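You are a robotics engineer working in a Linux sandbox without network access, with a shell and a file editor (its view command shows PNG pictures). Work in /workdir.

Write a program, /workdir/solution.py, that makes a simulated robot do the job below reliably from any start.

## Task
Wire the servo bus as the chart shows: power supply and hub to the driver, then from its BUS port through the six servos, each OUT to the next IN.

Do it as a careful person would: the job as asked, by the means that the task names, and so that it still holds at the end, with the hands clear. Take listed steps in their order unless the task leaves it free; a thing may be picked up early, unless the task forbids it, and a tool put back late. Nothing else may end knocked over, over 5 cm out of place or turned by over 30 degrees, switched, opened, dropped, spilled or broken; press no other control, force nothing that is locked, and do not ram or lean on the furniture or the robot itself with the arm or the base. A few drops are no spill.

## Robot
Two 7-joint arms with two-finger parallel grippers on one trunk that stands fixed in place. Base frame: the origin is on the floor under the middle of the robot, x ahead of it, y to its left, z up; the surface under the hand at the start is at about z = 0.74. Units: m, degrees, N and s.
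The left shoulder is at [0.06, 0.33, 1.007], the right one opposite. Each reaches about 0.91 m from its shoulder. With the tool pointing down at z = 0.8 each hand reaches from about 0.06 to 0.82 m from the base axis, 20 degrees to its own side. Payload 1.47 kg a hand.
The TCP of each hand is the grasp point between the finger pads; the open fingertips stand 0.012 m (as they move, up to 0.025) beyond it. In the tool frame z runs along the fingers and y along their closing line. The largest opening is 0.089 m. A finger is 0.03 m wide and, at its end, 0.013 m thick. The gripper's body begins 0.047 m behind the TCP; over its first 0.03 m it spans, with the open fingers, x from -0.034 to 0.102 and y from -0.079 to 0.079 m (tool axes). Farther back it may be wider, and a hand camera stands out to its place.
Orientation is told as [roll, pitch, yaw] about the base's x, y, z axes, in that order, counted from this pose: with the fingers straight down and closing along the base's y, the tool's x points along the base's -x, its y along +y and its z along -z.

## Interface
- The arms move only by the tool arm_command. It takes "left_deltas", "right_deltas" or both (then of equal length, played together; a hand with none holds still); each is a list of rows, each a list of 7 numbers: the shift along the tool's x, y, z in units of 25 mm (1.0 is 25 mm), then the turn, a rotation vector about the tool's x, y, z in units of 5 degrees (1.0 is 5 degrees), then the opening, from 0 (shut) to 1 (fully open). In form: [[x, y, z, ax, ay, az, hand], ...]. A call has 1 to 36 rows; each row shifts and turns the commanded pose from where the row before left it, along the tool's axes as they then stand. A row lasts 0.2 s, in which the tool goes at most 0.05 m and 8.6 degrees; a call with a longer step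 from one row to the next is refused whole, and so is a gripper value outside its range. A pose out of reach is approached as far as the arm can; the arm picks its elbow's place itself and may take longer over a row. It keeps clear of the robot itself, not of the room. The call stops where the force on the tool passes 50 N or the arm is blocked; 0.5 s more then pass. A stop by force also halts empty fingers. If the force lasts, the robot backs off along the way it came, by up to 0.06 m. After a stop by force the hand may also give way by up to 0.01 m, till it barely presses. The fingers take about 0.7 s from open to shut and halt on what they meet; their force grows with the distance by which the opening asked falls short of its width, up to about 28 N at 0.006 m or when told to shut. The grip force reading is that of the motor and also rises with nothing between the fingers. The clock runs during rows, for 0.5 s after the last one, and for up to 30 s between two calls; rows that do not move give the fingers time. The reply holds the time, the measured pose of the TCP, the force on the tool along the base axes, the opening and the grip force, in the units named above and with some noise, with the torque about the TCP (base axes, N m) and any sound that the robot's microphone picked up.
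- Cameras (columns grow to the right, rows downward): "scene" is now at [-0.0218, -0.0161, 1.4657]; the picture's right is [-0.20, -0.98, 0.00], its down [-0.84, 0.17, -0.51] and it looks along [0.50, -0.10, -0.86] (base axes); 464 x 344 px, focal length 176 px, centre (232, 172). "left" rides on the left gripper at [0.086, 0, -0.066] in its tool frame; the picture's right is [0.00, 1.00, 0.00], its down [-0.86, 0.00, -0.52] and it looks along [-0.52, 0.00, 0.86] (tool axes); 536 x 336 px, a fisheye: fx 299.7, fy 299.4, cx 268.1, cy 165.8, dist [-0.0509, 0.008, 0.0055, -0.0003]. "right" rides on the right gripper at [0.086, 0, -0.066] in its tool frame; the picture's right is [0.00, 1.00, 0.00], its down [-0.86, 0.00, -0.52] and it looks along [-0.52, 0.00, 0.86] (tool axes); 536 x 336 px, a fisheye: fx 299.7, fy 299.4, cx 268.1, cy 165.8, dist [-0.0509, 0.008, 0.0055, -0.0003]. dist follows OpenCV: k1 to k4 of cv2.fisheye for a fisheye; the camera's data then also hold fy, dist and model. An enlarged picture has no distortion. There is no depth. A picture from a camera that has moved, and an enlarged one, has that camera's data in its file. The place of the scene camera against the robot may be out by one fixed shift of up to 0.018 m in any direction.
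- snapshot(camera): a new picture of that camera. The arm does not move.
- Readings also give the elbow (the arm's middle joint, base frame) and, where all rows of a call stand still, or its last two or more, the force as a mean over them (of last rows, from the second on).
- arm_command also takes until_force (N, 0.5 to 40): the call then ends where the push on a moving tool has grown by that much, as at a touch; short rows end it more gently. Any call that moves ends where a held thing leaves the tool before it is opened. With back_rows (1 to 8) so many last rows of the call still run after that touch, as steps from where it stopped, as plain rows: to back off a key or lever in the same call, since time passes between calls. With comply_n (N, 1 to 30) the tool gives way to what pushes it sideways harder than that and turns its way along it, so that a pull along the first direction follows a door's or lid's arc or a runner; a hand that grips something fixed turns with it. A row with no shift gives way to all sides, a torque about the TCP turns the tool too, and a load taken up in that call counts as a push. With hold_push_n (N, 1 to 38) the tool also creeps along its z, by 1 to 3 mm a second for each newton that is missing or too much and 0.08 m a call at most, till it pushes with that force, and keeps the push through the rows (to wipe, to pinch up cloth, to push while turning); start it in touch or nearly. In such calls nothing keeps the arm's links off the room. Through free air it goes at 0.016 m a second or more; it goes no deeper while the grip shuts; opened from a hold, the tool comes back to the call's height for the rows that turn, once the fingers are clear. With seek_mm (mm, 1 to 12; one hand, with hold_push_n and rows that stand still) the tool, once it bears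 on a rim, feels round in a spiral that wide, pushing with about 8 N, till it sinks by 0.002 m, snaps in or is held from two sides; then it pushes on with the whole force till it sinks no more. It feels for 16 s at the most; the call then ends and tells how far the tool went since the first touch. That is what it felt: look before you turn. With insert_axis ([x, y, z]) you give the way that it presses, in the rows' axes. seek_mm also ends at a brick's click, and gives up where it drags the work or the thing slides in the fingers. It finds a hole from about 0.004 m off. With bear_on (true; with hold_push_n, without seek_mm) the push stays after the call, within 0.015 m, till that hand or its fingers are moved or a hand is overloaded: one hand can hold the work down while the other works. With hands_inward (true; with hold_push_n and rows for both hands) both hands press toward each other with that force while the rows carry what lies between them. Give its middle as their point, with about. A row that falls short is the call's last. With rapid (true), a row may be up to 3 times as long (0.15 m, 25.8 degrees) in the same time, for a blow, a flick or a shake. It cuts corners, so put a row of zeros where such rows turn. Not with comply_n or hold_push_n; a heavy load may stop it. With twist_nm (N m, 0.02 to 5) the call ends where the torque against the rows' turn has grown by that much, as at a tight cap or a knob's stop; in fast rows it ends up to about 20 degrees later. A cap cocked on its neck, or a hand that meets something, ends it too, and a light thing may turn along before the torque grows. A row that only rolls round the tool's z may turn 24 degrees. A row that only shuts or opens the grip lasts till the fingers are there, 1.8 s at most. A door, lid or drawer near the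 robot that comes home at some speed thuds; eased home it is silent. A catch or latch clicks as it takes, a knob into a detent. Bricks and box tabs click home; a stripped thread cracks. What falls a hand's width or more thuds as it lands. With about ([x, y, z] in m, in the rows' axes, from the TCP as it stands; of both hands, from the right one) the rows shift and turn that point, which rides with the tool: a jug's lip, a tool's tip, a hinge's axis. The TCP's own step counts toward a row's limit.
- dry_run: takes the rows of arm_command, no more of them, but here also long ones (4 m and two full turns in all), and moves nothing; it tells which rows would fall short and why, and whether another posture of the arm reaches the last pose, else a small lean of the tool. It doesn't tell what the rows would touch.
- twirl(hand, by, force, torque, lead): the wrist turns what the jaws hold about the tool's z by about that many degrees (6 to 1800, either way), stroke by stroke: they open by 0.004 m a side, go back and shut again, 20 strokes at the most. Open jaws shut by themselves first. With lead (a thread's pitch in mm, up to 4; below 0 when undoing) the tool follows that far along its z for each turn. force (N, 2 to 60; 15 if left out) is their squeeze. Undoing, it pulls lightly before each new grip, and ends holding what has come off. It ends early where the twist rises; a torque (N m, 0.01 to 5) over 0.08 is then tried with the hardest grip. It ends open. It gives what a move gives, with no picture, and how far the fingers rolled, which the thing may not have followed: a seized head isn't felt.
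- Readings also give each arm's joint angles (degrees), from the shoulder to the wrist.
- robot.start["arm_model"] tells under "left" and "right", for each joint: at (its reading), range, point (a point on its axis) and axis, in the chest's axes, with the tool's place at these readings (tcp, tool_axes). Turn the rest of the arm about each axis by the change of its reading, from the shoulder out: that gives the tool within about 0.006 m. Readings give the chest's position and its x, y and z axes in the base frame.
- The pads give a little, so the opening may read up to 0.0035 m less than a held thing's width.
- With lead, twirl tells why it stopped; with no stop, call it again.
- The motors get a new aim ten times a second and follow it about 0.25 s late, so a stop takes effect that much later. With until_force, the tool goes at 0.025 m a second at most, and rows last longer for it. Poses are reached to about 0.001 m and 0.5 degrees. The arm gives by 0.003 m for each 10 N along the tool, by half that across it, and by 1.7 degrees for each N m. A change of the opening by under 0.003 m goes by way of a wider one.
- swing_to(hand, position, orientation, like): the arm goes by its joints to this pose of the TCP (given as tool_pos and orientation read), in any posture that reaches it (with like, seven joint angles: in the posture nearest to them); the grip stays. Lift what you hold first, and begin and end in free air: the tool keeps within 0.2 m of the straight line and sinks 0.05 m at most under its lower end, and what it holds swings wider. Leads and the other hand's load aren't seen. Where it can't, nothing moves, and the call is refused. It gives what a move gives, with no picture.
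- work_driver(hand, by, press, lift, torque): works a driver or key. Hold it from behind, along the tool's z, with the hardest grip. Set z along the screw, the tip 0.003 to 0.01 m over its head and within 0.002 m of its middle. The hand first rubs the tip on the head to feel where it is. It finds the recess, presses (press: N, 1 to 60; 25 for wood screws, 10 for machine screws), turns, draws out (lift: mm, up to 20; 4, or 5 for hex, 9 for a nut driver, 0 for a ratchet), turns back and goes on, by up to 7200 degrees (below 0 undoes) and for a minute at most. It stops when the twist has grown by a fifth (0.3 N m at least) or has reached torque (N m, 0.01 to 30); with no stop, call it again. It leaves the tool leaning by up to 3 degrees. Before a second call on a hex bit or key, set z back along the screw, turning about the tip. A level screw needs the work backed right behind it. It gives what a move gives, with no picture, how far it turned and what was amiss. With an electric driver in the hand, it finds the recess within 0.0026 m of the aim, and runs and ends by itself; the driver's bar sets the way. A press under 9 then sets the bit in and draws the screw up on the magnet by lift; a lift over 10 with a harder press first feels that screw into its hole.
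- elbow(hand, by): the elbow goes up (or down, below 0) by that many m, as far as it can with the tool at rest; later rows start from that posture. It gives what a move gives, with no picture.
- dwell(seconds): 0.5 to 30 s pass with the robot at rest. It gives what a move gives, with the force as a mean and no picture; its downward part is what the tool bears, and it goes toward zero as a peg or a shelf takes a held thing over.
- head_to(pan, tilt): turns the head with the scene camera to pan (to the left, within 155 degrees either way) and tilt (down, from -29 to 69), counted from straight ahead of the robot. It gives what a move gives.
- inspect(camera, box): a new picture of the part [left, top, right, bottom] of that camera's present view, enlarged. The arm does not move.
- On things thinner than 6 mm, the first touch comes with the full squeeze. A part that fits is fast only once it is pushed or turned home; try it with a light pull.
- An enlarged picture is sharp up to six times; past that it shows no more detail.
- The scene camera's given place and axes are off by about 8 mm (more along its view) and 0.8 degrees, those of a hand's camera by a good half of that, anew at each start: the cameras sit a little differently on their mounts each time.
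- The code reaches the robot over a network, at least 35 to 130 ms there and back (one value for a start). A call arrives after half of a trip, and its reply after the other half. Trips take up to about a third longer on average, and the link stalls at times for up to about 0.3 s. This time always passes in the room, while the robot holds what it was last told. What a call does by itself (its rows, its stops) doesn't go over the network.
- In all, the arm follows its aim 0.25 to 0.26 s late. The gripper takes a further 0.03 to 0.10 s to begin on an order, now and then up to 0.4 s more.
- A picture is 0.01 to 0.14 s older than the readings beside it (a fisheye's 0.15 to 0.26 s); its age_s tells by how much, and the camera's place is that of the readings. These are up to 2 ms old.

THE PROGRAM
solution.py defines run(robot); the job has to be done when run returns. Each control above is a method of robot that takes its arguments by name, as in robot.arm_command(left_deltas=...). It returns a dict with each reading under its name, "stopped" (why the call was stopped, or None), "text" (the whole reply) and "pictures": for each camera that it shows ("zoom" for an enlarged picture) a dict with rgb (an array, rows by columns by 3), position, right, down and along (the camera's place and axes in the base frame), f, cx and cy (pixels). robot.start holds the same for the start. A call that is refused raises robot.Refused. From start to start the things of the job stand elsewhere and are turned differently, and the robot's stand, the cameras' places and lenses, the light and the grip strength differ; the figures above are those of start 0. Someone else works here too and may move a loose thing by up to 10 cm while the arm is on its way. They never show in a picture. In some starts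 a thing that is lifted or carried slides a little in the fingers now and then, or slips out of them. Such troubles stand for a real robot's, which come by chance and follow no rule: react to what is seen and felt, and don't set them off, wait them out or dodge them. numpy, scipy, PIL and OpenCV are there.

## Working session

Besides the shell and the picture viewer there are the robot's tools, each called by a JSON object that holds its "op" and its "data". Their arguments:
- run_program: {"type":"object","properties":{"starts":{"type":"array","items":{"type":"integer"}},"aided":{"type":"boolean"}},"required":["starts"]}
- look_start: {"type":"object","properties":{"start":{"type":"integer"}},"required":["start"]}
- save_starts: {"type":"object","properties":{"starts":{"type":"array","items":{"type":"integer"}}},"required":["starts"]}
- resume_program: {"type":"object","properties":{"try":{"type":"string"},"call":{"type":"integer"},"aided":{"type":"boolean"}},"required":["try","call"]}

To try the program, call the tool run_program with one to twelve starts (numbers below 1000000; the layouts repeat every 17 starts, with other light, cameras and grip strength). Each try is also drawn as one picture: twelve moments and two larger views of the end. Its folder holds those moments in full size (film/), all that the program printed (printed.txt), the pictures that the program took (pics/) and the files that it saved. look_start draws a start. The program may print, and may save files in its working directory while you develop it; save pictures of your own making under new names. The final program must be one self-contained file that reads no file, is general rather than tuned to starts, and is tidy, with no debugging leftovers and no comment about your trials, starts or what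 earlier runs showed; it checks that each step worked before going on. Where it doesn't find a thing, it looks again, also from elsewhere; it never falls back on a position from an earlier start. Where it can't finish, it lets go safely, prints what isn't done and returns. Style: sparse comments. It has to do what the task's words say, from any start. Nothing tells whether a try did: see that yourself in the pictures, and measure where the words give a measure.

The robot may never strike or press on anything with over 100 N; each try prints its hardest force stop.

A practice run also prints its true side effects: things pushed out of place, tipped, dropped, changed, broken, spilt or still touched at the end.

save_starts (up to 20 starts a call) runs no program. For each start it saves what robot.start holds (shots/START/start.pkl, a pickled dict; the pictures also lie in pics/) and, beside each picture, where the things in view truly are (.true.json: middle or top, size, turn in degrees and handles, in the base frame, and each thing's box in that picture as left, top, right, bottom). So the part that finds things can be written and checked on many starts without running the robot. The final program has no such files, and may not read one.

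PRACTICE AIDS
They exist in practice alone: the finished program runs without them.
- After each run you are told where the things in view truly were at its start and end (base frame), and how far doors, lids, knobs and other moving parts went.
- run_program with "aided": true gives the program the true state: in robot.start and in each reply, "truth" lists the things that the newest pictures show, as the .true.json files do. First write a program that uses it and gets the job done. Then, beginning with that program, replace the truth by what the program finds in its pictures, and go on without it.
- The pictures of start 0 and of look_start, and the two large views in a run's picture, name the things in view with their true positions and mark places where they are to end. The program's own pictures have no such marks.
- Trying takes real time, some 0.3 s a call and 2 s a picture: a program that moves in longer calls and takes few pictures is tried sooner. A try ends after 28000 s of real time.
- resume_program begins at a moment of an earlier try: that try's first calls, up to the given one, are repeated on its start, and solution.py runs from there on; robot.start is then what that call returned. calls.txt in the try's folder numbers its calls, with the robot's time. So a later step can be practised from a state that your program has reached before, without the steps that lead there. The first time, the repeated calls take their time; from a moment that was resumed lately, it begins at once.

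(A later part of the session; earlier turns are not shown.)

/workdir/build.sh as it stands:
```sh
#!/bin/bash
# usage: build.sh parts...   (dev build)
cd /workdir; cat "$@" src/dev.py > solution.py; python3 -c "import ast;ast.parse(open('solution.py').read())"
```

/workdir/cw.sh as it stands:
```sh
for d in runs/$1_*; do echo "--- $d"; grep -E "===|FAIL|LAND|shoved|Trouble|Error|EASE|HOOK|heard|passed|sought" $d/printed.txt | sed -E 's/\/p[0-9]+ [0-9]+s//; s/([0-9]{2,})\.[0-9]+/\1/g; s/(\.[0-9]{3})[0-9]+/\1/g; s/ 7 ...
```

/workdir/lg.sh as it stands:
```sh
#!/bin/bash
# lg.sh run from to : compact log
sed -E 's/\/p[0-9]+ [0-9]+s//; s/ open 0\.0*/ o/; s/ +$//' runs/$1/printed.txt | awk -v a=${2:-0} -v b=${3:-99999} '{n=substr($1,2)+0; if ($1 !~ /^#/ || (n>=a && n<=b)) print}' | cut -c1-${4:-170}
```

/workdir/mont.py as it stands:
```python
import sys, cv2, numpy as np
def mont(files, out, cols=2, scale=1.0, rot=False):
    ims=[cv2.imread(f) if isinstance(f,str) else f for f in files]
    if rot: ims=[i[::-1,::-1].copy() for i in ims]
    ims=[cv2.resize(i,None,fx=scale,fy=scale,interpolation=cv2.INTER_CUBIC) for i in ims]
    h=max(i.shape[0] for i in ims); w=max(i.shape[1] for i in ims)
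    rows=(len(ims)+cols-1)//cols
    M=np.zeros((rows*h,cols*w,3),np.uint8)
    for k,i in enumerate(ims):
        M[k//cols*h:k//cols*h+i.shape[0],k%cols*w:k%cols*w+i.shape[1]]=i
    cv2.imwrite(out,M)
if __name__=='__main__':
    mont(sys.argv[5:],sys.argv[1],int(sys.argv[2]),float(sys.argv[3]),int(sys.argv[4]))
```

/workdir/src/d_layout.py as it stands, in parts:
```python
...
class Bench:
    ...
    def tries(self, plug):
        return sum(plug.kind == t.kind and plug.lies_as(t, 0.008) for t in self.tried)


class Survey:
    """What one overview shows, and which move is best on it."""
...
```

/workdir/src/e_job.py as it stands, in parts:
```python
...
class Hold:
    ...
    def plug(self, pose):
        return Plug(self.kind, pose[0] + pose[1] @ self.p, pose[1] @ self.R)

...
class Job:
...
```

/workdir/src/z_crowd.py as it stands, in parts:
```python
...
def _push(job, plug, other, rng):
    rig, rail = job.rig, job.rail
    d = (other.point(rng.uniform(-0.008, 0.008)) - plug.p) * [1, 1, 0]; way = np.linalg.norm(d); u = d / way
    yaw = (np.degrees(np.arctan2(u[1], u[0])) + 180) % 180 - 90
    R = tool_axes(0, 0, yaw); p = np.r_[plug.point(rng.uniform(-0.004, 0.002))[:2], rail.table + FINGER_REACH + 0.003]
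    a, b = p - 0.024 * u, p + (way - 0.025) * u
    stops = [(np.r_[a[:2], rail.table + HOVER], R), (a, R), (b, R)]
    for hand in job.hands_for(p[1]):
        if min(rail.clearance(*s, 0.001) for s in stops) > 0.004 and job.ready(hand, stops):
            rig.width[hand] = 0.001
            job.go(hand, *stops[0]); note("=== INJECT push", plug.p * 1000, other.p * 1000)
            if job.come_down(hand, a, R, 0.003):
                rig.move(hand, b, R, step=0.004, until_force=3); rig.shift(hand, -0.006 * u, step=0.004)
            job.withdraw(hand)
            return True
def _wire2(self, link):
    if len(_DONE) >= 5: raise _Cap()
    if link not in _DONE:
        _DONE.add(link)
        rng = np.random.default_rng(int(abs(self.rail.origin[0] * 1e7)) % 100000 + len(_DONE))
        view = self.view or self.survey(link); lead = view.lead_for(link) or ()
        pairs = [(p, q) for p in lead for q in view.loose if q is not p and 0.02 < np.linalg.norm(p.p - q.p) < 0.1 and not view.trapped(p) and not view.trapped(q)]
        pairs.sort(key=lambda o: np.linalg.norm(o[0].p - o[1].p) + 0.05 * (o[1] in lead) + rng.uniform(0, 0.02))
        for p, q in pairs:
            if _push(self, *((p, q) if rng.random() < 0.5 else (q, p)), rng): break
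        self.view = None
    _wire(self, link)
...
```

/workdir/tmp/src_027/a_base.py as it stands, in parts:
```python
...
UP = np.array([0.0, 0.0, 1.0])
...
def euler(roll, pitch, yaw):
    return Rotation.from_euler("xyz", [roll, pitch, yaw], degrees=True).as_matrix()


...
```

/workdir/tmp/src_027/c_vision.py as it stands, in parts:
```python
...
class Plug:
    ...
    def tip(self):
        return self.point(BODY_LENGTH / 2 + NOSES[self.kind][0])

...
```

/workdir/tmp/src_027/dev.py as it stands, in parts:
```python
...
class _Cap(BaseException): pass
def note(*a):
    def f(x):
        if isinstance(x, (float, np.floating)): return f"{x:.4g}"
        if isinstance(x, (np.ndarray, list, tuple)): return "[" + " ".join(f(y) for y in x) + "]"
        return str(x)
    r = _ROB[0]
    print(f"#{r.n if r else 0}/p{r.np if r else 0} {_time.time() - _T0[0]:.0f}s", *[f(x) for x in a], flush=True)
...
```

```bash
cd /workdir; ./lg.sh 028_start136 63 136 150 | grep -v -E "pair|dry|^ |^$" | cut -c1-135; R=runs/028_start136; ls $R/d00[6-9]* $R/d01[0-3]*
```

```text
#63 === plug [492.4 137.3 746.2] 2 -> [439.4 25.29 746.2] trapped False tries 0
#65 left at [0.484 0.1368 0.841] [0.1 0 2.1] off [-1.4 -0.2 0.8] F [0.26 -0.32 -0.36] o256
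#66 close [493 137.5 746.2] 2 0.9475 fit [0.3332 -0.1936 -0.4835] [0.3806 3.008 -1.067] 0.8521 covered 0 beside 312
#67 left at [0.4865 0.1375 0.8322] [0.1 0 1.2] off [0.1 0.3 0] F [0.9 -0.1 0.7] o228
#68 left at [0.4868 0.1375 0.7838] [0.1 0 0.7] off [0.4 0.3 -0.2] F [0.4 0.1 -0.2] o228
#69 left at [0.4867 0.138 0.7771] [0.1 -0.1 0.7] off [0.3 0.8 7.1] F [-0.5 0.2 0.3] o228 stopped in row 6 (left hand): the force on the
#69 LAND -0.022
#70 left at [0.4643 0.1362 0.7866] [0.1 -0.1 1.2] off [-0.1 -0.6 -0.5] F [0.9 -0.7 0.4] o228
#71 left at [0.4636 0.1361 0.7735] [0.1 -0.1 1.2] off [-0.8 -0.7 3.5] F [-0.9 0.6 1.3] o228 stopped in row 9 (left hand): the force on 
#71 LAND -0.032
#72 left at [0.4549 0.1366 0.7832] [-0.4 0 0.7] off [0.5 -0.1 -0.3] F [0.3 0.3 0.7] o228
#73 left at [0.4555 0.1366 0.7772] [-0.4 0 0.8] off [1.1 -0.1 7.2] F [0.1 -0.1 1.3] o228 stopped in row 5 (left hand): the force on the
#73 FAIL take
#74 left at [0.455 0.1376 0.8502] [-0.4 0 0.7] off [-0.5 1 0] F [-0.29 0.01 -0.1] o228
#76 left at [0.3743 0.2474 1.008] [0.2 16.2 0.4] off [0.9 0.2 0.7] F [-0.32 0 0.36] o885
#77 === plug [493.4 136.3 746.2] 0 -> [367.4 13.29 746.2] trapped False tries 1
#77 === plug [494.4 155.3 746.2] 0 -> [439.4 241.3 746.2] trapped False tries 0
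#79 left at [0.487 0.1557 0.8395] [0.1 0.3 0.1] off [-0.4 0.4 -0.7] F [0.28 -0.2 -0.23] o258
#80 close [495.8 157.1 746.2] 4 0.9209 fit [0.1252 -0.4017 -0.4151] [1.105 2.842 -2.281] 0.8391 covered 0 beside 357.9
#81 left at [0.4891 0.1566 0.8329] [0 0.3 1.6] off [0.2 0.1 0.7] F [0.3 0.1 -0.7] o226
#82 left at [0.4896 0.1561 0.7855] [0.1 -0.2 1.6] off [0.7 -0.4 1.5] F [1.1 0.4 0] o226
#83 left at [0.4896 0.1567 0.7771] [0 -0.1 1.6] off [0.7 0.2 7.1] F [-0.4 0.2 0.4] o226 stopped in row 7 (left hand): the force on the 
#83 LAND -0.032
#84 left at [0.4562 0.1554 0.7872] [0 -0.2 1.6] off [-0.8 -0.1 0.1] F [1.1 0.2 -0.3] o226
#85 left at [0.456 0.1556 0.778] [0.1 -0.2 1.5] off [-1 0.1 8] F [0.5 0.3 -0.5] o226 stopped in row 7 (left hand): the force on the too
#85 LAND -0.022
#86 left at [0.4677 0.1547 0.7884] [0.1 0.2 2.1] off [0.7 -1.1 0.4] F [0 0.2 -0.4] o226
#87 left at [0.4668 0.1557 0.7771] [0 0.2 2.1] off [-0.2 -0.1 7.1] F [0.2 0.3 0] o226 stopped in row 8 (left hand): the force on the to
#87 FAIL take
#88 left at [0.4668 0.1562 0.8508] [0.1 0.2 2] off [0 0.5 0.6] F [-0.35 -0.08 0.33] o226
#90 left at [0.3745 0.2475 1.008] [-0.1 16.1 -0.2] off [1.1 0.3 1] F [-0.32 0.08 0.06] o888
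#91 === plug [493.4 137.3 746.2] 0 -> [367.4 13.29 746.2] trapped False tries 1
#92 === tow [493.4 137.3 746.2] 0 at [469.4 137.3 746.2] 0 by [-114 104]
#93 left at [0.4613 0.1368 0.8155] [-0.1 0.2 -0.3] off [-1.1 -0.5 0.3] F [0.5 0.03 -0.69] o163
#94 left at [0.4627 0.1372 0.7731] [-0.1 0.2 -0.3] off [0.3 -0.1 9.9] F [0.2 -0.1 0.2] o163 stopped in row 13 (left hand): the force on
#95 left at [0.4627 0.1374 0.8499] [-0.1 0.2 -0.3] off [0 0.2 -0.3] F [-0.38 0.02 0.13] o163
#97 left at [0.3716 0.2461 1.007] [0 15.8 0.4] off [-1.8 -1.1 0.4] F [-0.44 0.29 0.24] o886
#98 === plug [493.4 136.3 746.2] 0 -> [367.4 13.29 746.2] trapped False tries 2
#98 === plug [495.4 155.3 746.2] -2 -> [439.4 241.3 746.2] trapped False tries 1
#99 === tow [495.4 155.3 746.2] -2 at [401.1 165.3 746.2] -14.33 by [-116 86]
#100 left at [0.3945 0.1659 0.8145] [0.3 -0.2 -14] off [0.2 -1.1 -0.7] F [0.24 -0.25 -0.3] o156
#101 left at [0.3944 0.1662 0.768] [0.3 -0.2 -14] off [0.1 -0.8 4.8] F [0.3 -0.2 1.9] o156 stopped in row 14 (left hand): the force on 
#102 left grip 0 -> 0 22.5 F [-0.15 0.12 0.21]
#103 left grip 14 -> 13.6 0 F [-0.34 -0.95 0.86]
#104 left at [0.3936 0.165 0.8496] [0.3 -0.2 -14] off [-0.8 -1.2 -0.6] F [0.18 0.13 -0.17] o138
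#106 left at [0.3731 0.2477 1.006] [-0.3 16.2 -0.1] off [-0.3 0.5 -1.1] F [-0.11 0.06 0.44] o887
#107 === plug [493.4 136.3 746.2] 2 -> [439.4 61.29 746.2] trapped False tries 2
#109 left at [0.4864 0.1346 0.8404] [0 0 1.7] off [-0 -1.4 0.2] F [0.34 -0.25 -0.65] o254
#110 close [492.4 136.9 746.2] 2 0.9177 fit [0.3798 -0.04182 -0.0292] [-0.692 3.875 1.478] 0.8571 covered 0 beside 254.6
#111 left at [0.4856 0.1367 0.832] [0 0 3.5] off [-0.2 0.3 -0.2] F [0.3 -0.1 -0.1] o227
#112 left at [0.4861 0.1362 0.7836] [0 0 3.5] off [0.3 -0.2 -0.4] F [0.1 -1 -0.9] o227
#113 left at [0.4856 0.1365 0.7771] [0 0 3.5] off [-0.2 0.1 7.1] F [-0.7 0.7 0.4] o227 stopped in row 5 (left hand): the force on the t
#113 LAND -0.022
#114 left at [0.4643 0.136 0.7869] [-0.1 0 3.5] off [0.4 0.9 -0.2] F [0.3 0.5 -0.1] o227
#115 left at [0.4648 0.1357 0.7731] [0 0 3.5] off [0.9 0.6 3.1] F [0 -0.8 0.6] o227 stopped in row 10 (left hand): the force on the too
#115 LAND -0.012
#116 left at [0.4735 0.1352 0.7832] [0 0 3.5] off [-0.3 -0.5 0.1] F [0.1 -0.2 -0.3] o227
#117 left at [0.4744 0.1362 0.7771] [0 0 3.5] off [0.6 0.5 7.1] F [0.9 -0.4 0.7] o227 stopped in row 5 (left hand): the force on the to
#117 LAND -0.032
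#118 left at [0.4527 0.134 0.7879] [0 0 3.5] off [-1.2 -0.5 0.8] F [-0.3 -0.2 0.4] o227
#119 left at [0.4526 0.1339 0.7771] [0 0.1 3.5] off [-1.3 -0.6 7.1] F [0.5 -0.3 1.3] o227 stopped in row 8 (left hand): the force on th
#119 FAIL take
#120 left at [0.4533 0.1339 0.8507] [0 0 3.5] off [0.7 0 0.5] F [0.12 0.02 0.11] o227
#122 left at [0.3736 0.2472 1.008] [-0.2 15.7 -0.2] off [0.2 0 0.7] F [-0.29 0.08 0.45] o884
#123 === plug [495.4 155.3 746.2] -8 -> [343.4 181.3 746.2] trapped False tries 2
#125 left at [0.4898 0.1562 0.8404] [-0.2 -0.1 -8] off [1.3 -0.1 0.2] F [0.17 -0.33 -0.07] o26
#126 close [496.4 155.9 746.2] -8 0.9253 fit [0.8282 -0.1888 -0.7003] [0.447 2.762 0.42] 0.8516 covered 0 beside 315.5
#127 left at [0.4904 0.1576 0.8323] [0.1 0 -7.6] off [0.1 1 0.1] F [-0.4 -0.3 -0.5] o234
#128 left at [0.4908 0.1581 0.7836] [0.1 0 -7.6] off [0.5 1.5 -0.4] F [-0.9 0.7 -0.8] o234
#129 left at [0.4899 0.1568 0.7772] [0.1 0 -7.6] off [-0.4 0.2 7.2] F [0 -0.3 0.4] o234 stopped in row 6 (left hand): the force on the 
#129 LAND -0.032
#130 left at [0.4585 0.161 0.7876] [0.1 -0.1 -7.6] off [-0.1 0.1 0.4] F [0.1 -0.4 0.2] o234
#131 left at [0.4587 0.1616 0.7771] [0.1 0 -7.6] off [0.1 0.7 7.1] F [0.2 -0.3 0.2] o234 stopped in row 8 (left hand): the force on the
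#131 LAND -0.022
#132 left at [0.4687 0.1586 0.7879] [0.1 0 -7.6] off [0.2 -0.9 0.8] F [-0.9 0.9 0.5] o234
#133 left at [0.4689 0.1588 0.7745] [0.1 0 -7.6] off [0.4 -0.7 4.5] F [-0.4 0.3 0.6] o234 stopped in row 9 (left hand): the force on th
#133 FAIL take
#134 left at [0.4686 0.1588 0.8498] [0.1 0 -7.6] off [-0.3 0 -0.4] F [-0.08 0.18 -0.01] o234
#136 left at [0.3735 0.2493 1.005] [-0.3 15.9 -0.2] off [0.1 2.1 -2.2] F [-0.41 0.11 0.08] o888
CRASH
Traceback (most recent call last):
<run_path>._Cap
runs/028_start136/d0063_board.jpg
runs/028_start136/d0066_fit.jpg
runs/028_start136/d0077_board.jpg
runs/028_start136/d0080_fit.jpg
runs/028_start136/d0091_board.jpg
runs/028_start136/d0098_board.jpg
runs/028_start136/d0107_board.jpg
runs/028_start136/d0110_fit.jpg
runs/028_start136/d0123_board.jpg
runs/028_start136/d0126_fit.jpg
runs/028_start136/d0137_board.jpg
```

```bash
cd /workdir; R=runs/028_start136; python3 mont.py tmp/m.jpg 3 1.0 0 $R/d0063_board.jpg $R/d0098_board.jpg $R/d0137_board.jpg $R/d0066_fit.jpg $R/d0080_fit.jpg  $R/d0126_fit.jpg
```

```text
(no output)
```

View /workdir/tmp/m.jpg

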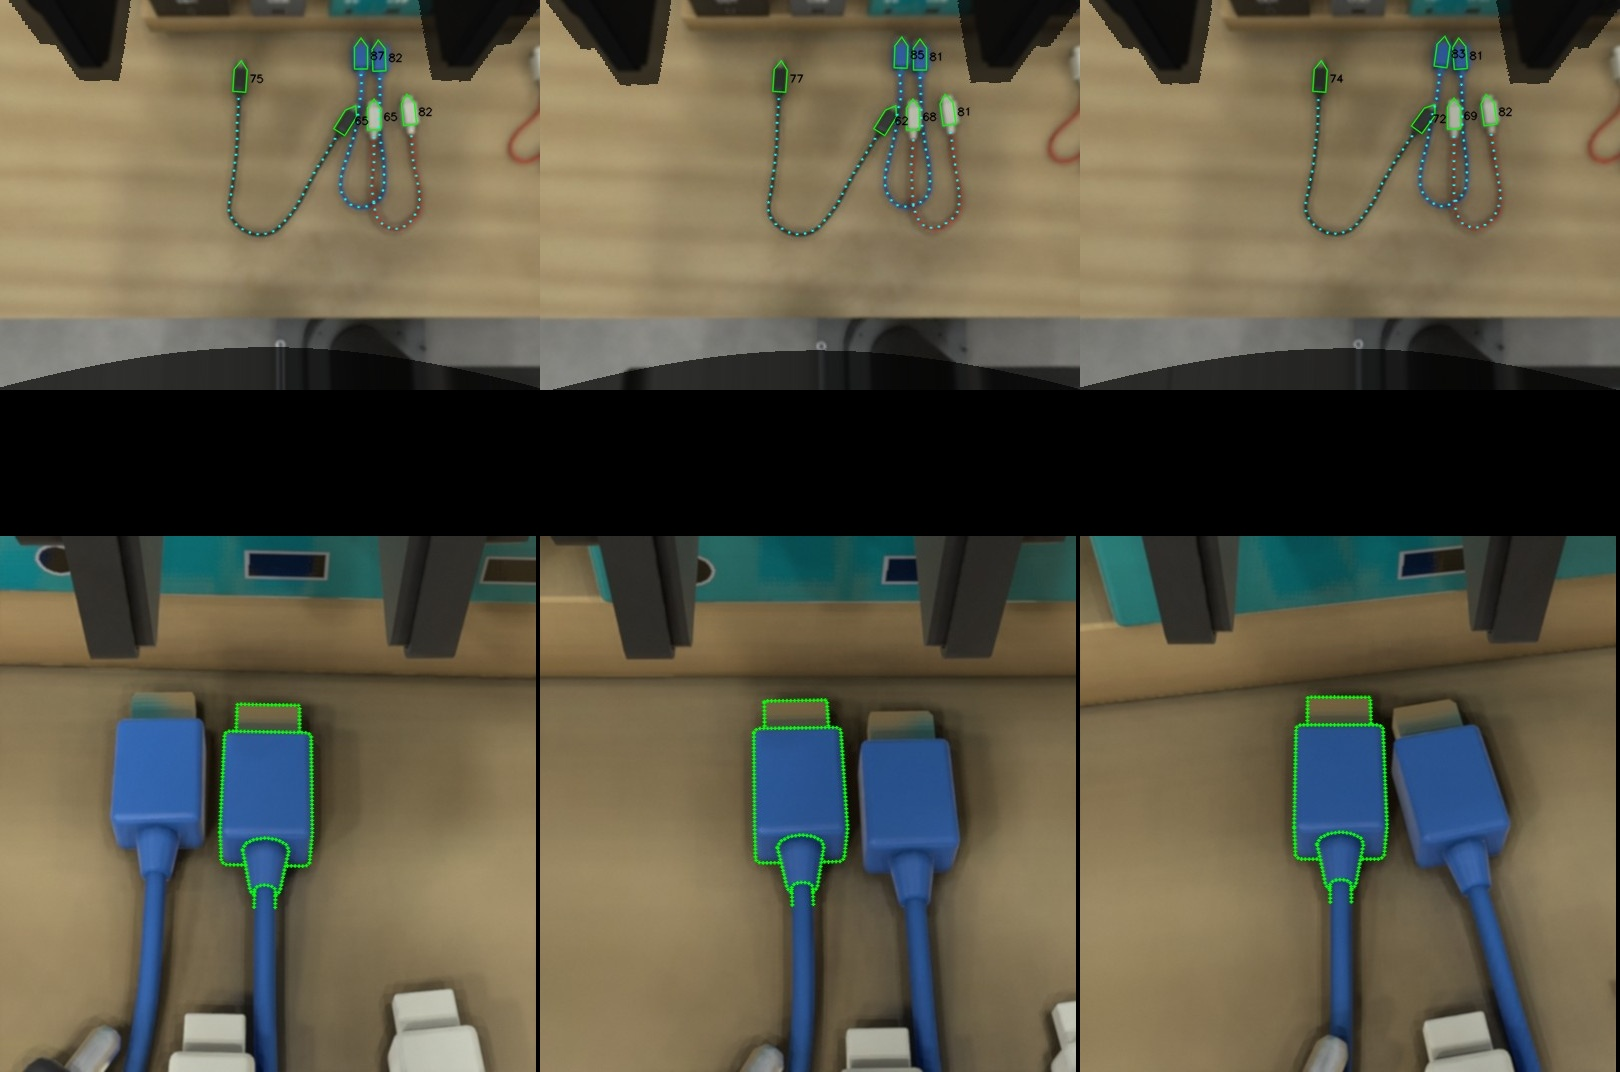

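```bash
cd /workdir; cat > src/z_front.py <<'E'

_landings = Survey.landings
def _landings2(self, plug, board, tangled):
    out = _landings(self, plug, board, tangled)
    return out if tangled or self.bench.tries(plug) else [0.026] + [d for d in out if d != 0.026]
Survey.landings = _landings2
E
sed -i 's/if len(_DONE) >= 5/if len(_DONE) >= 6/; s/b = p - 0.024 \* u, p + (way - 0.025) \* u/b = p - 0.024 * u, p + (way - 0.021) * u/' src/z_crowd.py; grep -n "way - " src/z_crowd.py
./build.sh src/{a_base,b_rail,c_vision,d_layout,e_job,z_crowd,z_front}.py
```

```text
9:    a, b = p - 0.024 * u, p + (way - 0.021) * u
```

{"op": "run_program", "data": {"starts": [139,140,143,144,145,137]}}

```text
start 139: the program ran to its end; ended at 1379 s after 565 calls; force stops 0; side effects: none; picture: runs/029_start139/film.png
truly, at the start (base frame, m): power lead middle [0.381, 0.249, 0.743]; power plug middle [0.467, 0.277, 0.746], turned -87.0 degrees; power plug middle [0.469, 0.229, 0.746], turned -87.0 degrees; usb lead middle [0.418, 0.125, 0.743]; usb plug middle [0.505, 0.152, 0.746], turned -88.0 degrees; usb plug middle [0.506, 0.105, 0.746], turned -87.0 degrees; servo lead middle [0.383, 0.083, 0.744]; servo plug middle [0.451, 0.112, 0.746], turned -86.0 degrees; servo plug middle [0.453, 0.062, 0.746], turned -85.0 degrees; servo lead middle [0.469, 0.029, 0.743]; servo plug middle [0.534, 0.061, 0.746], turned -83.0 degrees; servo plug middle [0.54, 0.013, 0.746], turned -83.0 degrees; servo lead middle [0.457, -0.159, 0.743]; servo plug middle [0.516, -0.117, 0.746], turned -73.0 degrees; servo plug middle [0.53, -0.163, 0.746], turned -73.0 degrees; servo lead middle [0.407, -0.289, 0.743]
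truly, at the end (base frame, m): power lead middle [0.484, 0.147, 0.757]; power plug middle [0.564, 0.22, 0.774], turned -90.0 degrees; power plug middle [0.564, 0.075, 0.774], turned -90.0 degrees; usb lead middle [0.48, 0.082, 0.759]; usb plug middle [0.564, 0.14, 0.774], turned -90.0 degrees; usb plug middle [0.563, 0.035, 0.774], turned -90.0 degrees; servo lead middle [0.497, -0.228, 0.769]; servo plug middle [0.562, -0.246, 0.773], turned 87.0 degrees; servo plug middle [0.563, -0.187, 0.774], turned 90.0 degrees; servo lead middle [0.495, -0.036, 0.767]; servo plug middle [0.563, -0.005, 0.774], turned -90.0 degrees; servo plug middle [0.562, -0.071, 0.774], turned -90.0 degrees; servo lead middle [0.494, -0.128, 0.768]; servo plug middle [0.562, -0.099, 0.774], turned -90.0 degrees; servo plug middle [0.562, -0.159, 0.774], turned -90.0 degrees; servo lead middle [0.349, -0.367, 0.743]

start 140: the program ran to its end; ended at 1462 s after 602 calls; force stops 0; side effects: none; picture: runs/029_start140/film.png
truly, at the start (base frame, m): power lead middle [0.602, 0.381, 0.743]; power plug middle [0.671, 0.439, 0.746], turned -65.0 degrees; power plug middle [0.692, 0.396, 0.746], turned -65.0 degrees; usb lead middle [0.514, 0.296, 0.743]; usb plug middle [0.596, 0.337, 0.746], turned -79.0 degrees; usb plug middle [0.605, 0.29, 0.746], turned -79.0 degrees; servo lead middle [0.621, 0.275, 0.743]; servo plug middle [0.681, 0.322, 0.746], turned -98.0 degrees; servo plug middle [0.675, 0.274, 0.746], turned -98.0 degrees; servo lead middle [0.568, 0.119, 0.743]; servo plug middle [0.637, 0.142, 0.746], turned -91.0 degrees; servo plug middle [0.636, 0.093, 0.746], turned -91.0 degrees; servo lead middle [0.566, 0.049, 0.743]; servo plug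 middle [0.638, 0.058, 0.746], turned -102.0 degrees; servo plug middle [0.628, 0.011, 0.746], turned -102.0 degrees; servo lead middle [0.585, -0.058, 0.743]
truly, at the end (base frame, m): power lead middle [0.634, 0.347, 0.759]; power plug middle [0.714, 0.42, 0.774], turned -90.0 degrees; power plug middle [0.714, 0.275, 0.774], turned -90.0 degrees; usb lead middle [0.629, 0.287, 0.76]; usb plug middle [0.714, 0.339, 0.774], turned -90.0 degrees; usb plug middle [0.714, 0.234, 0.774], turned -90.0 degrees; servo lead middle [0.451, 0.302, 0.743]; servo plug middle [0.52, 0.365, 0.746], turned -72.0 degrees; servo plug middle [0.499, 0.248, 0.746], turned -129.0 degrees; servo lead middle [0.645, 0.162, 0.767]; servo plug middle [0.713, 0.195, 0.774], turned -90.0 degrees; servo plug middle [0.713, 0.129, 0.774], turned -90.0 degrees; servo lead middle [0.644, 0.071, 0.767]; servo plug middle [0.713, 0.1, 0.774], turned -90.0 degrees; servo plug middle [0.712, 0.041, 0.774], turned -91.0 degrees; servo lead middle [0.644, -0.017, 0.768]

start 143: the program ran to its end; ended at 1335 s after 546 calls; force stops 0; side effects: none; picture: runs/029_start143/film.png
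truly, at the start (base frame, m): power lead middle [0.449, 0.305, 0.743]; power plug middle [0.524, 0.355, 0.746], turned -71.0 degrees; power plug middle [0.54, 0.31, 0.746], turned -71.0 degrees; usb lead middle [0.348, 0.186, 0.742]; usb plug middle [0.436, 0.168, 0.746], turned -118.0 degrees; usb plug middle [0.417, 0.124, 0.746], turned -117.0 degrees; servo lead middle [0.432, 0.127, 0.743]; servo plug middle [0.496, 0.163, 0.746], turned -79.0 degrees; servo plug middle [0.504, 0.115, 0.746], turned -80.0 degrees; servo lead middle [0.348, -0.036, 0.743]; servo plug middle [0.415, -0.008, 0.746], turned -86.0 degrees; servo plug middle [0.418, -0.056, 0.746], turned -86.0 degrees; servo lead middle [0.455, -0.083, 0.743]; servo plug middle [0.53, -0.068, 0.746], turned -108.0 degrees; servo plug middle [0.515, -0.114, 0.746], turned -108.0 degrees; servo lead middle [0.306, -0.193, 0.743]
truly, at the end (base frame, m): power lead middle [0.484, 0.197, 0.758]; power plug middle [0.564, 0.27, 0.774], turned -90.0 degrees; power plug middle [0.564, 0.125, 0.774], turned -90.0 degrees; usb lead middle [0.481, 0.144, 0.758]; usb plug middle [0.564, 0.19, 0.774], turned -90.0 degrees; usb plug middle [0.564, 0.085, 0.774], turned -90.0 degrees; servo lead middle [0.495, 0.012, 0.765]; servo plug middle [0.562, 0.045, 0.774], turned -90.0 degrees; servo plug middle [0.562, -0.021, 0.773], turned -90.0 degrees; servo lead middle [0.496, -0.074, 0.762]; servo plug middle [0.562, -0.049, 0.774], turned -90.0 degrees; servo plug middle [0.562, -0.109, 0.774], turned -90.0 degrees; servo lead middle [0.496, -0.178, 0.768]; servo plug middle [0.562, -0.137, 0.774], turned -90.0 degrees; servo plug middle [0.562, -0.197, 0.774], turned -90.0 degrees; servo lead middle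 [0.315, -0.185, 0.743]

start 144: the program ran to its end; ended at 1071 s after 453 calls; force stops 0; side effects: none; picture: runs/029_start144/film.png
truly, at the start (base frame, m): power lead middle [0.323, 0.302, 0.743]; power plug middle [0.414, 0.309, 0.746], turned -101.0 degrees; power plug middle [0.404, 0.262, 0.746], turned -101.0 degrees; usb lead middle [0.367, 0.182, 0.743]; usb plug middle [0.451, 0.218, 0.746], turned -82.0 degrees; usb plug middle [0.457, 0.171, 0.746], turned -82.0 degrees; servo lead middle [0.332, 0.083, 0.743]; servo plug middle [0.382, 0.137, 0.746], turned -62.0 degrees; servo plug middle [0.405, 0.095, 0.746], turned -62.0 degrees; servo lead middle [0.393, 0.043, 0.743]; servo plug middle [0.459, 0.074, 0.746], turned -84.0 degrees; servo plug middle [0.464, 0.026, 0.746], turned -84.0 degrees; servo lead middle [0.292, -0.117, 0.743]; servo plug middle [0.348, -0.071, 0.746], turned -69.0 degrees; servo plug middle [0.365, -0.115, 0.746], turned -69.0 degrees; servo lead middle [0.334, -0.179, 0.743]
truly, at the end (base frame, m): power lead middle [0.434, 0.247, 0.758]; power plug middle [0.514, 0.32, 0.774], turned -90.0 degrees; power plug middle [0.514, 0.175, 0.774], turned -90.0 degrees; usb lead middle [0.43, 0.189, 0.759]; usb plug middle [0.514, 0.24, 0.774], turned -90.0 degrees; usb plug middle [0.514, 0.135, 0.774], turned -90.0 degrees; servo lead middle [0.286, 0.093, 0.743]; servo plug middle [0.336, 0.044, 0.746], turned -149.0 degrees; servo plug middle [0.322, 0.037, 0.746], turned -129.0 degrees; servo lead middle [0.444, 0.063, 0.768]; servo plug middle [0.513, 0.095, 0.774], turned -90.0 degrees; servo plug middle [0.512, 0.029, 0.774], turned -91.0 degrees; servo lead middle [0.444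, -0.029, 0.769]; servo plug middle [0.512, 0.001, 0.774], turned -90.0 degrees; servo plug middle [0.512, -0.059, 0.774], turned -90.0 degrees; servo lead middle [0.444, -0.116, 0.769]

start 145: the program ran to its end; ended at 1257 s after 552 calls; force stops 0; side effects: none; picture: runs/029_start145/film.png
truly, at the start (base frame, m): power lead middle [0.392, 0.307, 0.742]; power plug middle [0.464, 0.315, 0.746], turned -73.0 degrees; power plug middle [0.478, 0.269, 0.746], turned -73.0 degrees; usb lead middle [0.3, 0.285, 0.743]; usb plug middle [0.391, 0.288, 0.746], turned -104.0 degrees; usb plug middle [0.38, 0.242, 0.746], turned -104.0 degrees; servo lead middle [0.328, 0.169, 0.743]; servo plug middle [0.4, 0.175, 0.746], turned -104.0 degrees; servo plug middle [0.389, 0.129, 0.746], turned -104.0 degrees; servo lead middle [0.417, 0.099, 0.743]; servo plug middle [0.494, 0.1, 0.746], turned -125.0 degrees; servo plug middle [0.466, 0.061, 0.746], turned -125.0 degrees; servo lead middle [0.413, 0.02, 0.743]; servo plug middle [0.484, 0.005, 0.746], turned -121.0 degrees; servo plug middle [0.459, -0.036, 0.746], turned -121.0 degrees; servo lead middle [0.403, -0.155, 0.743]
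truly, at the end (base frame, m): power lead middle [0.44, 0.31, 0.759]; power plug middle [0.514, 0.37, 0.774], turned -90.0 degrees; power plug middle [0.514, 0.225, 0.774], turned -90.0 degrees; usb lead middle [0.429, 0.238, 0.76]; usb plug middle [0.514, 0.29, 0.774], turned -90.0 degrees; usb plug middle [0.514, 0.185, 0.774], turned -90.0 degrees; servo lead middle [0.267, 0.155, 0.743]; servo plug middle [0.326, 0.184, 0.746], turned -83.0 degrees; servo plug middle [0.344, 0.13, 0.746], turned -90.0 degrees; servo lead middle [0.449, 0.095, 0.769]; servo plug middle [0.512, 0.145, 0.775], turned -90.0 degrees; servo plug middle [0.512, 0.079, 0.774], turned -91.0 degrees; servo lead middle [0.444, 0.021, 0.768]; servo plug middle [0.512, 0.051, 0.774], turned -90.0 degrees; servo plug middle [0.513, -0.009, 0.774], turned -90.0 degrees; servo lead middle [0.446, -0.054, 0.771]

start 137: the program ran to its end; ended at 1312 s after 540 calls; force stops 0; side effects: none; picture: runs/029_start137/film.png
truly, at the start (base frame, m): power lead middle [0.488, 0.15, 0.743]; power plug middle [0.579, 0.159, 0.746], turned -99.0 degrees; power plug middle [0.571, 0.112, 0.746], turned -99.0 degrees; usb lead middle [0.562, 0.144, 0.743]; usb plug middle [0.646, 0.163, 0.746], turned -83.0 degrees; usb plug middle [0.652, 0.116, 0.746], turned -83.0 degrees; servo lead middle [0.618, 0.016, 0.743]; servo plug middle [0.681, 0.053, 0.746], turned -78.0 degrees; servo plug middle [0.691, 0.006, 0.746], turned -78.0 degrees; servo lead middle [0.623, -0.115, 0.743]; servo plug middle [0.677, -0.067, 0.746], turned -69.0 degrees; servo plug middle [0.696, -0.111, 0.746], turned -67.0 degrees; servo lead middle [0.552, -0.078, 0.743]; servo plug middle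 [0.62, -0.052, 0.746], turned -88.0 degrees; servo plug middle [0.622, -0.1, 0.746], turned -88.0 degrees; servo lead middle [0.592, -0.258, 0.743]
truly, at the end (base frame, m): power lead middle [0.633, 0.197, 0.757]; power plug middle [0.714, 0.269, 0.774], turned -89.0 degrees; power plug middle [0.713, 0.126, 0.774], turned -93.0 degrees; usb lead middle [0.632, 0.15, 0.759]; usb plug middle [0.714, 0.189, 0.774], turned -90.0 degrees; usb plug middle [0.713, 0.085, 0.774], turned -90.0 degrees; servo lead middle [0.644, 0.012, 0.77]; servo plug middle [0.712, 0.044, 0.774], turned -90.0 degrees; servo plug middle [0.712, -0.021, 0.775], turned -90.0 degrees; servo lead middle [0.644, -0.167, 0.767]; servo plug middle [0.712, -0.137, 0.774], turned -90.0 degrees; servo plug middle [0.712, -0.197, 0.774], turned -90.0 degrees; servo lead middle [0.644, -0.079, 0.769]; servo plug middle [0.712, -0.049, 0.774], turned -90.0 degrees; servo plug middle [0.712, -0.109, 0.775], turned -90.0 degrees; servo lead middle [0.644, -0.255, 0.77]
```

```bash
cd /workdir; ./cw.sh 029
```

```text
--- runs/029_start137

#54 INJECT;#61 plug [652 116] 6 -> [555 48];#77 plug [645 164] 6 -> [627 96];#93 plug [569 113] -8 -> driver DC; SNAP;#113 plug [650 185] 18 -> supply OUT; SNAP;#134 plug [681 53] 10 -> [639 48];#148 plug [640 129] -36 -> [567 120] trapped True; tow [640 129] -36 at [540 207] 8.146 by [-73 -9];#158 plug [602 190] 10 -> [531 180] trapped True; tow [602 190] 10 at [540 193] -17 by [-83 14];#169 plug [603 191] 12 -> [531 180] trapped True tries 1; tow [603 191] 12 at [531 195] -16 by [-72 -11];#179 plug [532 178] 8 -> hub USB; SNAP;#198 plug [527 77] -88 -> driver USB;#207 stage [543 120] 0;#222 plug [542 110] -60 -> driver USB; SNAP;
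#250 INJECT;#259 plug [644 49] 20 -> driver BUS; SNAP;#277 plug [659 -55] -46 -> servo 1 IN; SNAP;
#303 INJECT;#313 plug [697 -132] 10 -> [627 -192]; LAND -0.032; FAIL take;#327 plug [700 -133] 14 -> [627 -192] tries 1; tow [700 -133] 14 at [677 -139] 13 by [-61 -23];#337 plug [659 -174] -14 -> [639 -192];#351 plug [689 -111] 2 -> [579 -144];#365 plug [613 -62] -6 -> servo 1 OUT; SNAP;#383 plug [523 -164] -106 -> servo 2 IN; SNAP;
#406 INJECT;#415 plug [584 -192] 4 -> servo 3 IN; LAND 0.026; LAND -0.022; shoved 1.001 0.845; SNAP;#441 plug [700 -143] 6 -> servo 2 OUT trapped True; tow [700 -143] 6 at [672 -146] 8 by [-61 -5];#451 plug [632 -127] 46 -> servo 2 OUT trapped True; tow [632 -127] 46 at [615 -144] 46 by [-29 -33];#461 plug [602 -138] 70 -> servo 2 OUT; SNAP;
#485 INJECT;#494 plug [658 -224] 10 -> servo 3 OUT; SNAP;#512 plug [660 -322] -46 -> servo 4 IN; LAND 0.026; LAND -0.022; shoved 0.386 0.834; SNAP;
--- runs/029_start139

#54 INJECT;#63 plug [540 11] 6 -> [454 -38];#77 plug [506 103] 2 -> [502 -74];#92 plug [458 155] 64 -> [382 129];#106 plug [450 61] 16 -> [406 -62];#120 plug [464 245] 18 -> driver DC; SNAP;#139 plug [473 257] 70 -> supply OUT; SNAP;
#159 INJECT;#166 plug [472 31] 4 -> [442 9.447];#180 plug [415 75] 38 -> [370 33];#194 plug [385 101] 42 -> hub USB; SNAP;#213 plug [453 -18] -40 -> [442 -74];#231 plug [444 -66] -36 -> [454 -86];#247 plug [457 -77] -32 -> [442 -86];#263 plug [479 40] -72 -> [370 45];#281 plug [379 33] -54 -> [394 -74]; heard: thud;#299 plug [528 -47] -42 -> driver USB; SNAP;
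#322 INJECT;#334 plug [481 13] 24 -> driver BUS; SNAP;#352 plug [495 -96] -42 -> servo 1 IN; SNAP;
#372 INJECT;#381 plug [517 -117] 42 -> [490 -171]; LAND 0.026; LAND -0.022; shoved 2.664 0.823; shoved 2.139 0.819; shoved 0.828 0.828;#407 plug [503 -93] 12 -> servo 1 OUT; SNAP;#425 plug [507 -176] -42 -> servo 2 IN; SNAP;
#445 INJECT;#452 plug [381 -68] 46 -> servo 2 OUT; SNAP;#471 plug [436 -253] -112 -> servo 3 IN; SNAP;
#491 INJECT;#500 plug [459 -347] -18 -> [406 -407]; LAND 0.026; LAND -0.022; shoved 7.598 0.828; shoved 6.807 0.845; shoved 5.847 0.825;#526 plug [545 -370] 10 -> servo 3 OUT; SNAP;#545 plug [534 -378] -36 -> servo 4 IN; SNAP;
--- runs/029_start140

#57 INJECT;#67 plug [603 289] 12 -> [543 245];#81 plug [592 336] 6 -> [543 293];#97 plug [706 290] -34 -> [519 161]; tow [706 290] -34 at [686 303] -13 by [-67 27];#107 plug [643 318] -38 -> [519 161];#130 plug [683 413] 32 -> driver DC; LAND -0.012; FAIL take;#142 plug [682 412] 32 -> driver DC tries 1; tow [682 412] 32 at [662 399] 29 by [-43 -23];#152 plug [654 432] 18 -> supply OUT; SNAP;#170 plug [688 380] 0 -> driver DC trapped True; tow [688 380] 0 at [664 379] -4.667 by [-49 9];#180 plug [651 359] -36 -> driver DC; SNAP;
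#208 INJECT;#217 plug [529 166] -38 -> [519 221];#231 plug [527 303] 6 -> [519 329]; LAND 0.026; LAND -0.032; shoved 11 0.509; FAIL take;#248 plug [561 300] -2 -> [519 329] tries 1;#248 plug [560 285] -4 -> [555 449]; LAND 0.026; LAND -0.032; LAND -0.022; FAIL take;#264 plug [560 299] -8 -> [519 329] tries 1; tow [560 299] -8 at [531 302] 28 by [-41 30];#274 plug [520 316] 2 -> hub USB; LAND 0.026; LAND 0.014; LAND -0.012; FAIL take;#290 plug [520 316] 2 -> hub USB tries 1; tow [520 316] 2 at [496 315] 6 by [23 -47];#301 plug [521 317] 16 -> hub USB tries 2;#301 plug [518 338] 16 -> [519 365]; LAND 0.026; LAND -0.022; LAND -0.032; shoved 7.028 0.811; shoved 0.246 0.831;#327 plug [552 316] 10 -> hub USB; SNAP;#346 plug [591 241] -68 -> driver USB; SNAP;
#370 INJECT;#379 plug [636 140] 2 -> driver BUS; SNAP;#397 plug [642 71] -62 -> servo 1 IN; SNAP;
#421 INJECT;#430 plug [637 56] -14 -> servo 1 OUT; LAND 0.026; LAND -0.022; FAIL take;#445 plug [643 58] -10 -> servo 1 OUT tries 1; tow [643 58] -10 at [618 64] -9.997 by [-40 6];#455 plug [606 67] -8 -> servo 1 OUT; SNAP;#473 plug [651 21] -46 -> servo 2 IN; SNAP;
#494 INJECT;#503 plug [626 -121] -60 -> servo 2 OUT; LAND 0.026; LAND -0.022; shoved 3.963 0.773; shoved 2.711 0.783; shoved 2.765 0.784; SNAP;#533 plug [626 -111] -72 -> servo 3 IN; SNAP;#546 sought; the commanded pose is now the measured one;
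#554 INJECT;#563 plug [649 -200] 28 -> servo 3 OUT; SNAP;#582 plug [667 -188] -48 -> servo 4 IN; SNAP;
--- runs/029_start143

#54 INJECT;#64 plug [436 167] -28 -> [382 179];#80 plug [504 113] 8 -> [466 11];#96 plug [477 130] 28 -> [454 59];#110 plug [559 295] 8 -> driver DC; LAND -0.032; FAIL take;#123 plug [560 295] 14 -> driver DC tries 1;#123 plug [554 312] -10 -> [478 347]; LAND -0.032; FAIL take;#137 plug [546 293] -130 -> driver DC;#140 plug [544 292] -136 -> driver DC tries 1;#143 plug [565 280] -42 -> driver DC; tow [565 280] -42 at [523 289] 9 by [-75 -29];#153 plug [486 260] 0 -> driver DC; SNAP;#172 plug [512 292] 52 -> supply OUT; SNAP;
#194 INJECT;#203 plug [387 179] 18 -> hub USB; SNAP;#222 plug [379 58] -16 -> driver USB; SNAP;
#247 INJECT;#258 plug [418 -55] 4 -> [382 -101];#278 plug [454 34] 10 -> [466 6.072]; LAND 0.026; LAND -0.012; LAND -0.022; shoved 0.440 0.813;#302 plug [458 63] 4 -> driver BUS; SNAP;#321 plug [519 -24] -30 -> servo 1 IN; SNAP;
#342 INJECT;#351 plug [521 -117] -42 -> servo 1 OUT; LAND -0.032; shoved 12 0.769; FAIL take;#365 plug [533 -125] -44 -> servo 1 OUT tries 1;#365 plug [529 -149] -26 -> [490 -216]; LAND -0.022; LAND -0.032; shoved 0.149 0.800;#387 plug [393 -18] 12 -> servo 1 OUT; SNAP;#406 plug [430 -131] -90 -> servo 2 IN; SNAP;
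#426 INJECT;#435 plug [510 -139] 22 -> [490 -209]; LAND 0.026; LAND -0.022; shoved 6.064 0.802; shoved 3.62 0.813; shoved 3.34 0.831;#461 plug [506 -134] 6 -> servo 2 OUT; SNAP;#479 plug [515 -217] -46 -> servo 3 IN; SNAP;
#499 INJECT;#508 plug [510 -334] -6 -> servo 3 OUT; SNAP;#526 plug [507 -346] -54 -> servo 4 IN; SNAP;
--- runs/029_start144

#54 INJECT;#63 plug [455 169] 8 -> [331 145];#79 plug [435 217] -14 -> [355 181];#93 plug [410 308] -12 -> supply OUT; SNAP;#111 plug [425 241] -50 -> driver DC; SNAP;
#137 INJECT;#146 plug [404 93] 28 -> [319 49];#162 plug [357 179] -28 -> hub USB; SNAP;#181 plug [352 143] -76 -> driver USB; SNAP;
#206 INJECT;#215 plug [468 20] -20 -> driver BUS; LAND 0.026; LAND -0.032; shoved 11 0.820; FAIL take;#231 plug [480 19] -18 -> driver BUS tries 1;#231 plug [490 -2.446] 2 -> [439 -28]; LAND -0.032; shoved 1.473 0.843;#252 plug [459 20] -6 -> driver BUS; SNAP;#270 plug [450 -24] -56 -> servo 1 IN; SNAP;
#295 INJECT;#304 plug [347 -71] 20 -> servo 1 OUT; SNAP;#323 plug [404 -118] -80 -> servo 2 IN; SNAP;
#344 INJECT;#351 plug [409 -178] -18 -> servo 2 OUT; SNAP;#364 sought; the commanded pose is now the measured one;#372 plug [411 -214] -80 -> servo 3 IN; SNAP;
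#392 INJECT;#401 plug [453 -247] 20 -> servo 3 OUT; LAND 0.026; LAND -0.022; LAND -0.032; shoved 5.14 0.821; shoved 3.093 0.834; shoved 2.618 0.817; SNAP;#433 plug [489 -250] -24 -> servo 4 IN; SNAP;
--- runs/029_start145

#56 INJECT;#67 plug [381 239] -36 -> [367 219];#83 plug [431 295] -10 -> [331 267];#99 plug [488 311] -2 -> supply OUT; SNAP;#118 plug [484 287] -12 -> driver DC; SNAP;
#138 INJECT;#145 plug [400 174] -14 -> [355 171];#159 plug [371 179] 2 -> [355 171];#173 plug [372 178] -2 -> [355 171] tries 1; tow [372 178] -2 at [312 180] 6.666 by [-41 -7];#183 plug [332 268] 6 -> hub USB; SNAP;#202 plug [389 195] -68 -> driver USB; SNAP;
#226 INJECT;#236 plug [376 130] 6 -> [343 130];#250 plug [503 114] -32 -> driver BUS; LAND -0.032; FAIL take;#263 plug [503 115] -30 -> driver BUS tries 1;#263 plug [497 96] -10 -> [439 70]; LAND -0.022; FAIL take;#276 plug [506 118] -28 -> driver BUS tries 1; tow [506 118] -28 at [465 133] 12 by [-67 -12];#286 plug [435 90] -2 -> servo 1 IN; LAND 0.026; LAND 0.014; LAND -0.012; FAIL take;#302 plug [443 120] -16 -> driver BUS; LAND 0.026; LAND 0.014; shoved 0.878 0.841; SNAP;#327 plug [485 77] -32 -> servo 1 IN; SNAP;
#350 INJECT;#364 second look [458 -31] 1;#364 plug [457 -31] 44 -> [475 -73];#378 plug [485 3.386] -30 -> servo 1 OUT; LAND -0.032; shoved 0.604 0.873; SNAP;#436 plug [488 -24] -22 -> servo 2 IN; SNAP;
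#457 INJECT;#467 plug [476 -72] 12 -> servo 2 OUT; SNAP;#485 plug [485 -117] -24 -> servo 3 IN; LAND -0.012; LAND -0.022; shoved 0.561 0.856; SNAP;#514 plug [476 -147] -8 -> servo 3 OUT; SNAP;#532 plug [417 -240] -74 -> servo 4 IN; SNAP;
```

```bash
cd /workdir; cat > src/z_front.py <<'E'

_take, _come, _shove, _wire = Job.take, Job.come_down, Job.shove, Job.wire
_S = {"n": 0, "fake": False, "links": 0}
_R = np.random.default_rng(5)
def _take2(self, hand, view, plug, pitch, tangled):
    _S["n"] += 1
    _S["fake"] = _S["n"] % 2 == 1 and not tangled and plug.tip[0] < self.rail.origin[0] - 0.04
    try:
        return _take(self, hand, view, plug, pitch, tangled)
    finally:
        _S["fake"] = False
def _come2(self, hand, p, R, slack):
    if not _S["fake"]: return _come(self, hand, p, R, slack)
    _come(self, hand, p + 0.009 * UP, R, slack)
    return False
def _shove2(self, hand, plug, p, R, slack, landings, short):
    if not _S["fake"]: return _shove(self, hand, plug, p, R, slack, landings, short)
    d = np.random.default_rng(int(abs(p[0]) * 1e7)).uniform(0.008, 0.026); v = d * euler(0, 0, plug.yaw)[:, 0]
    note("=== INJECT along", round(d * 1000, 1)); note("=== fake", round(d * 1000, 1))
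    return _shove(self, hand, Plug(plug.kind, plug.p + v, plug.R), p + v, R, slack, [0.004], short)
def _wire2(self, link):
    _S["links"] += 1
    if _S["links"] > 4: raise _Cap()
    _wire(self, link)
Job.take, Job.come_down, Job.shove, Job.wire = _take2, _come2, _shove2, _wire2
E
./build.sh src/{a_base,b_rail,c_vision,d_layout,e_job,z_front}.py
```

```text
(no output)
```

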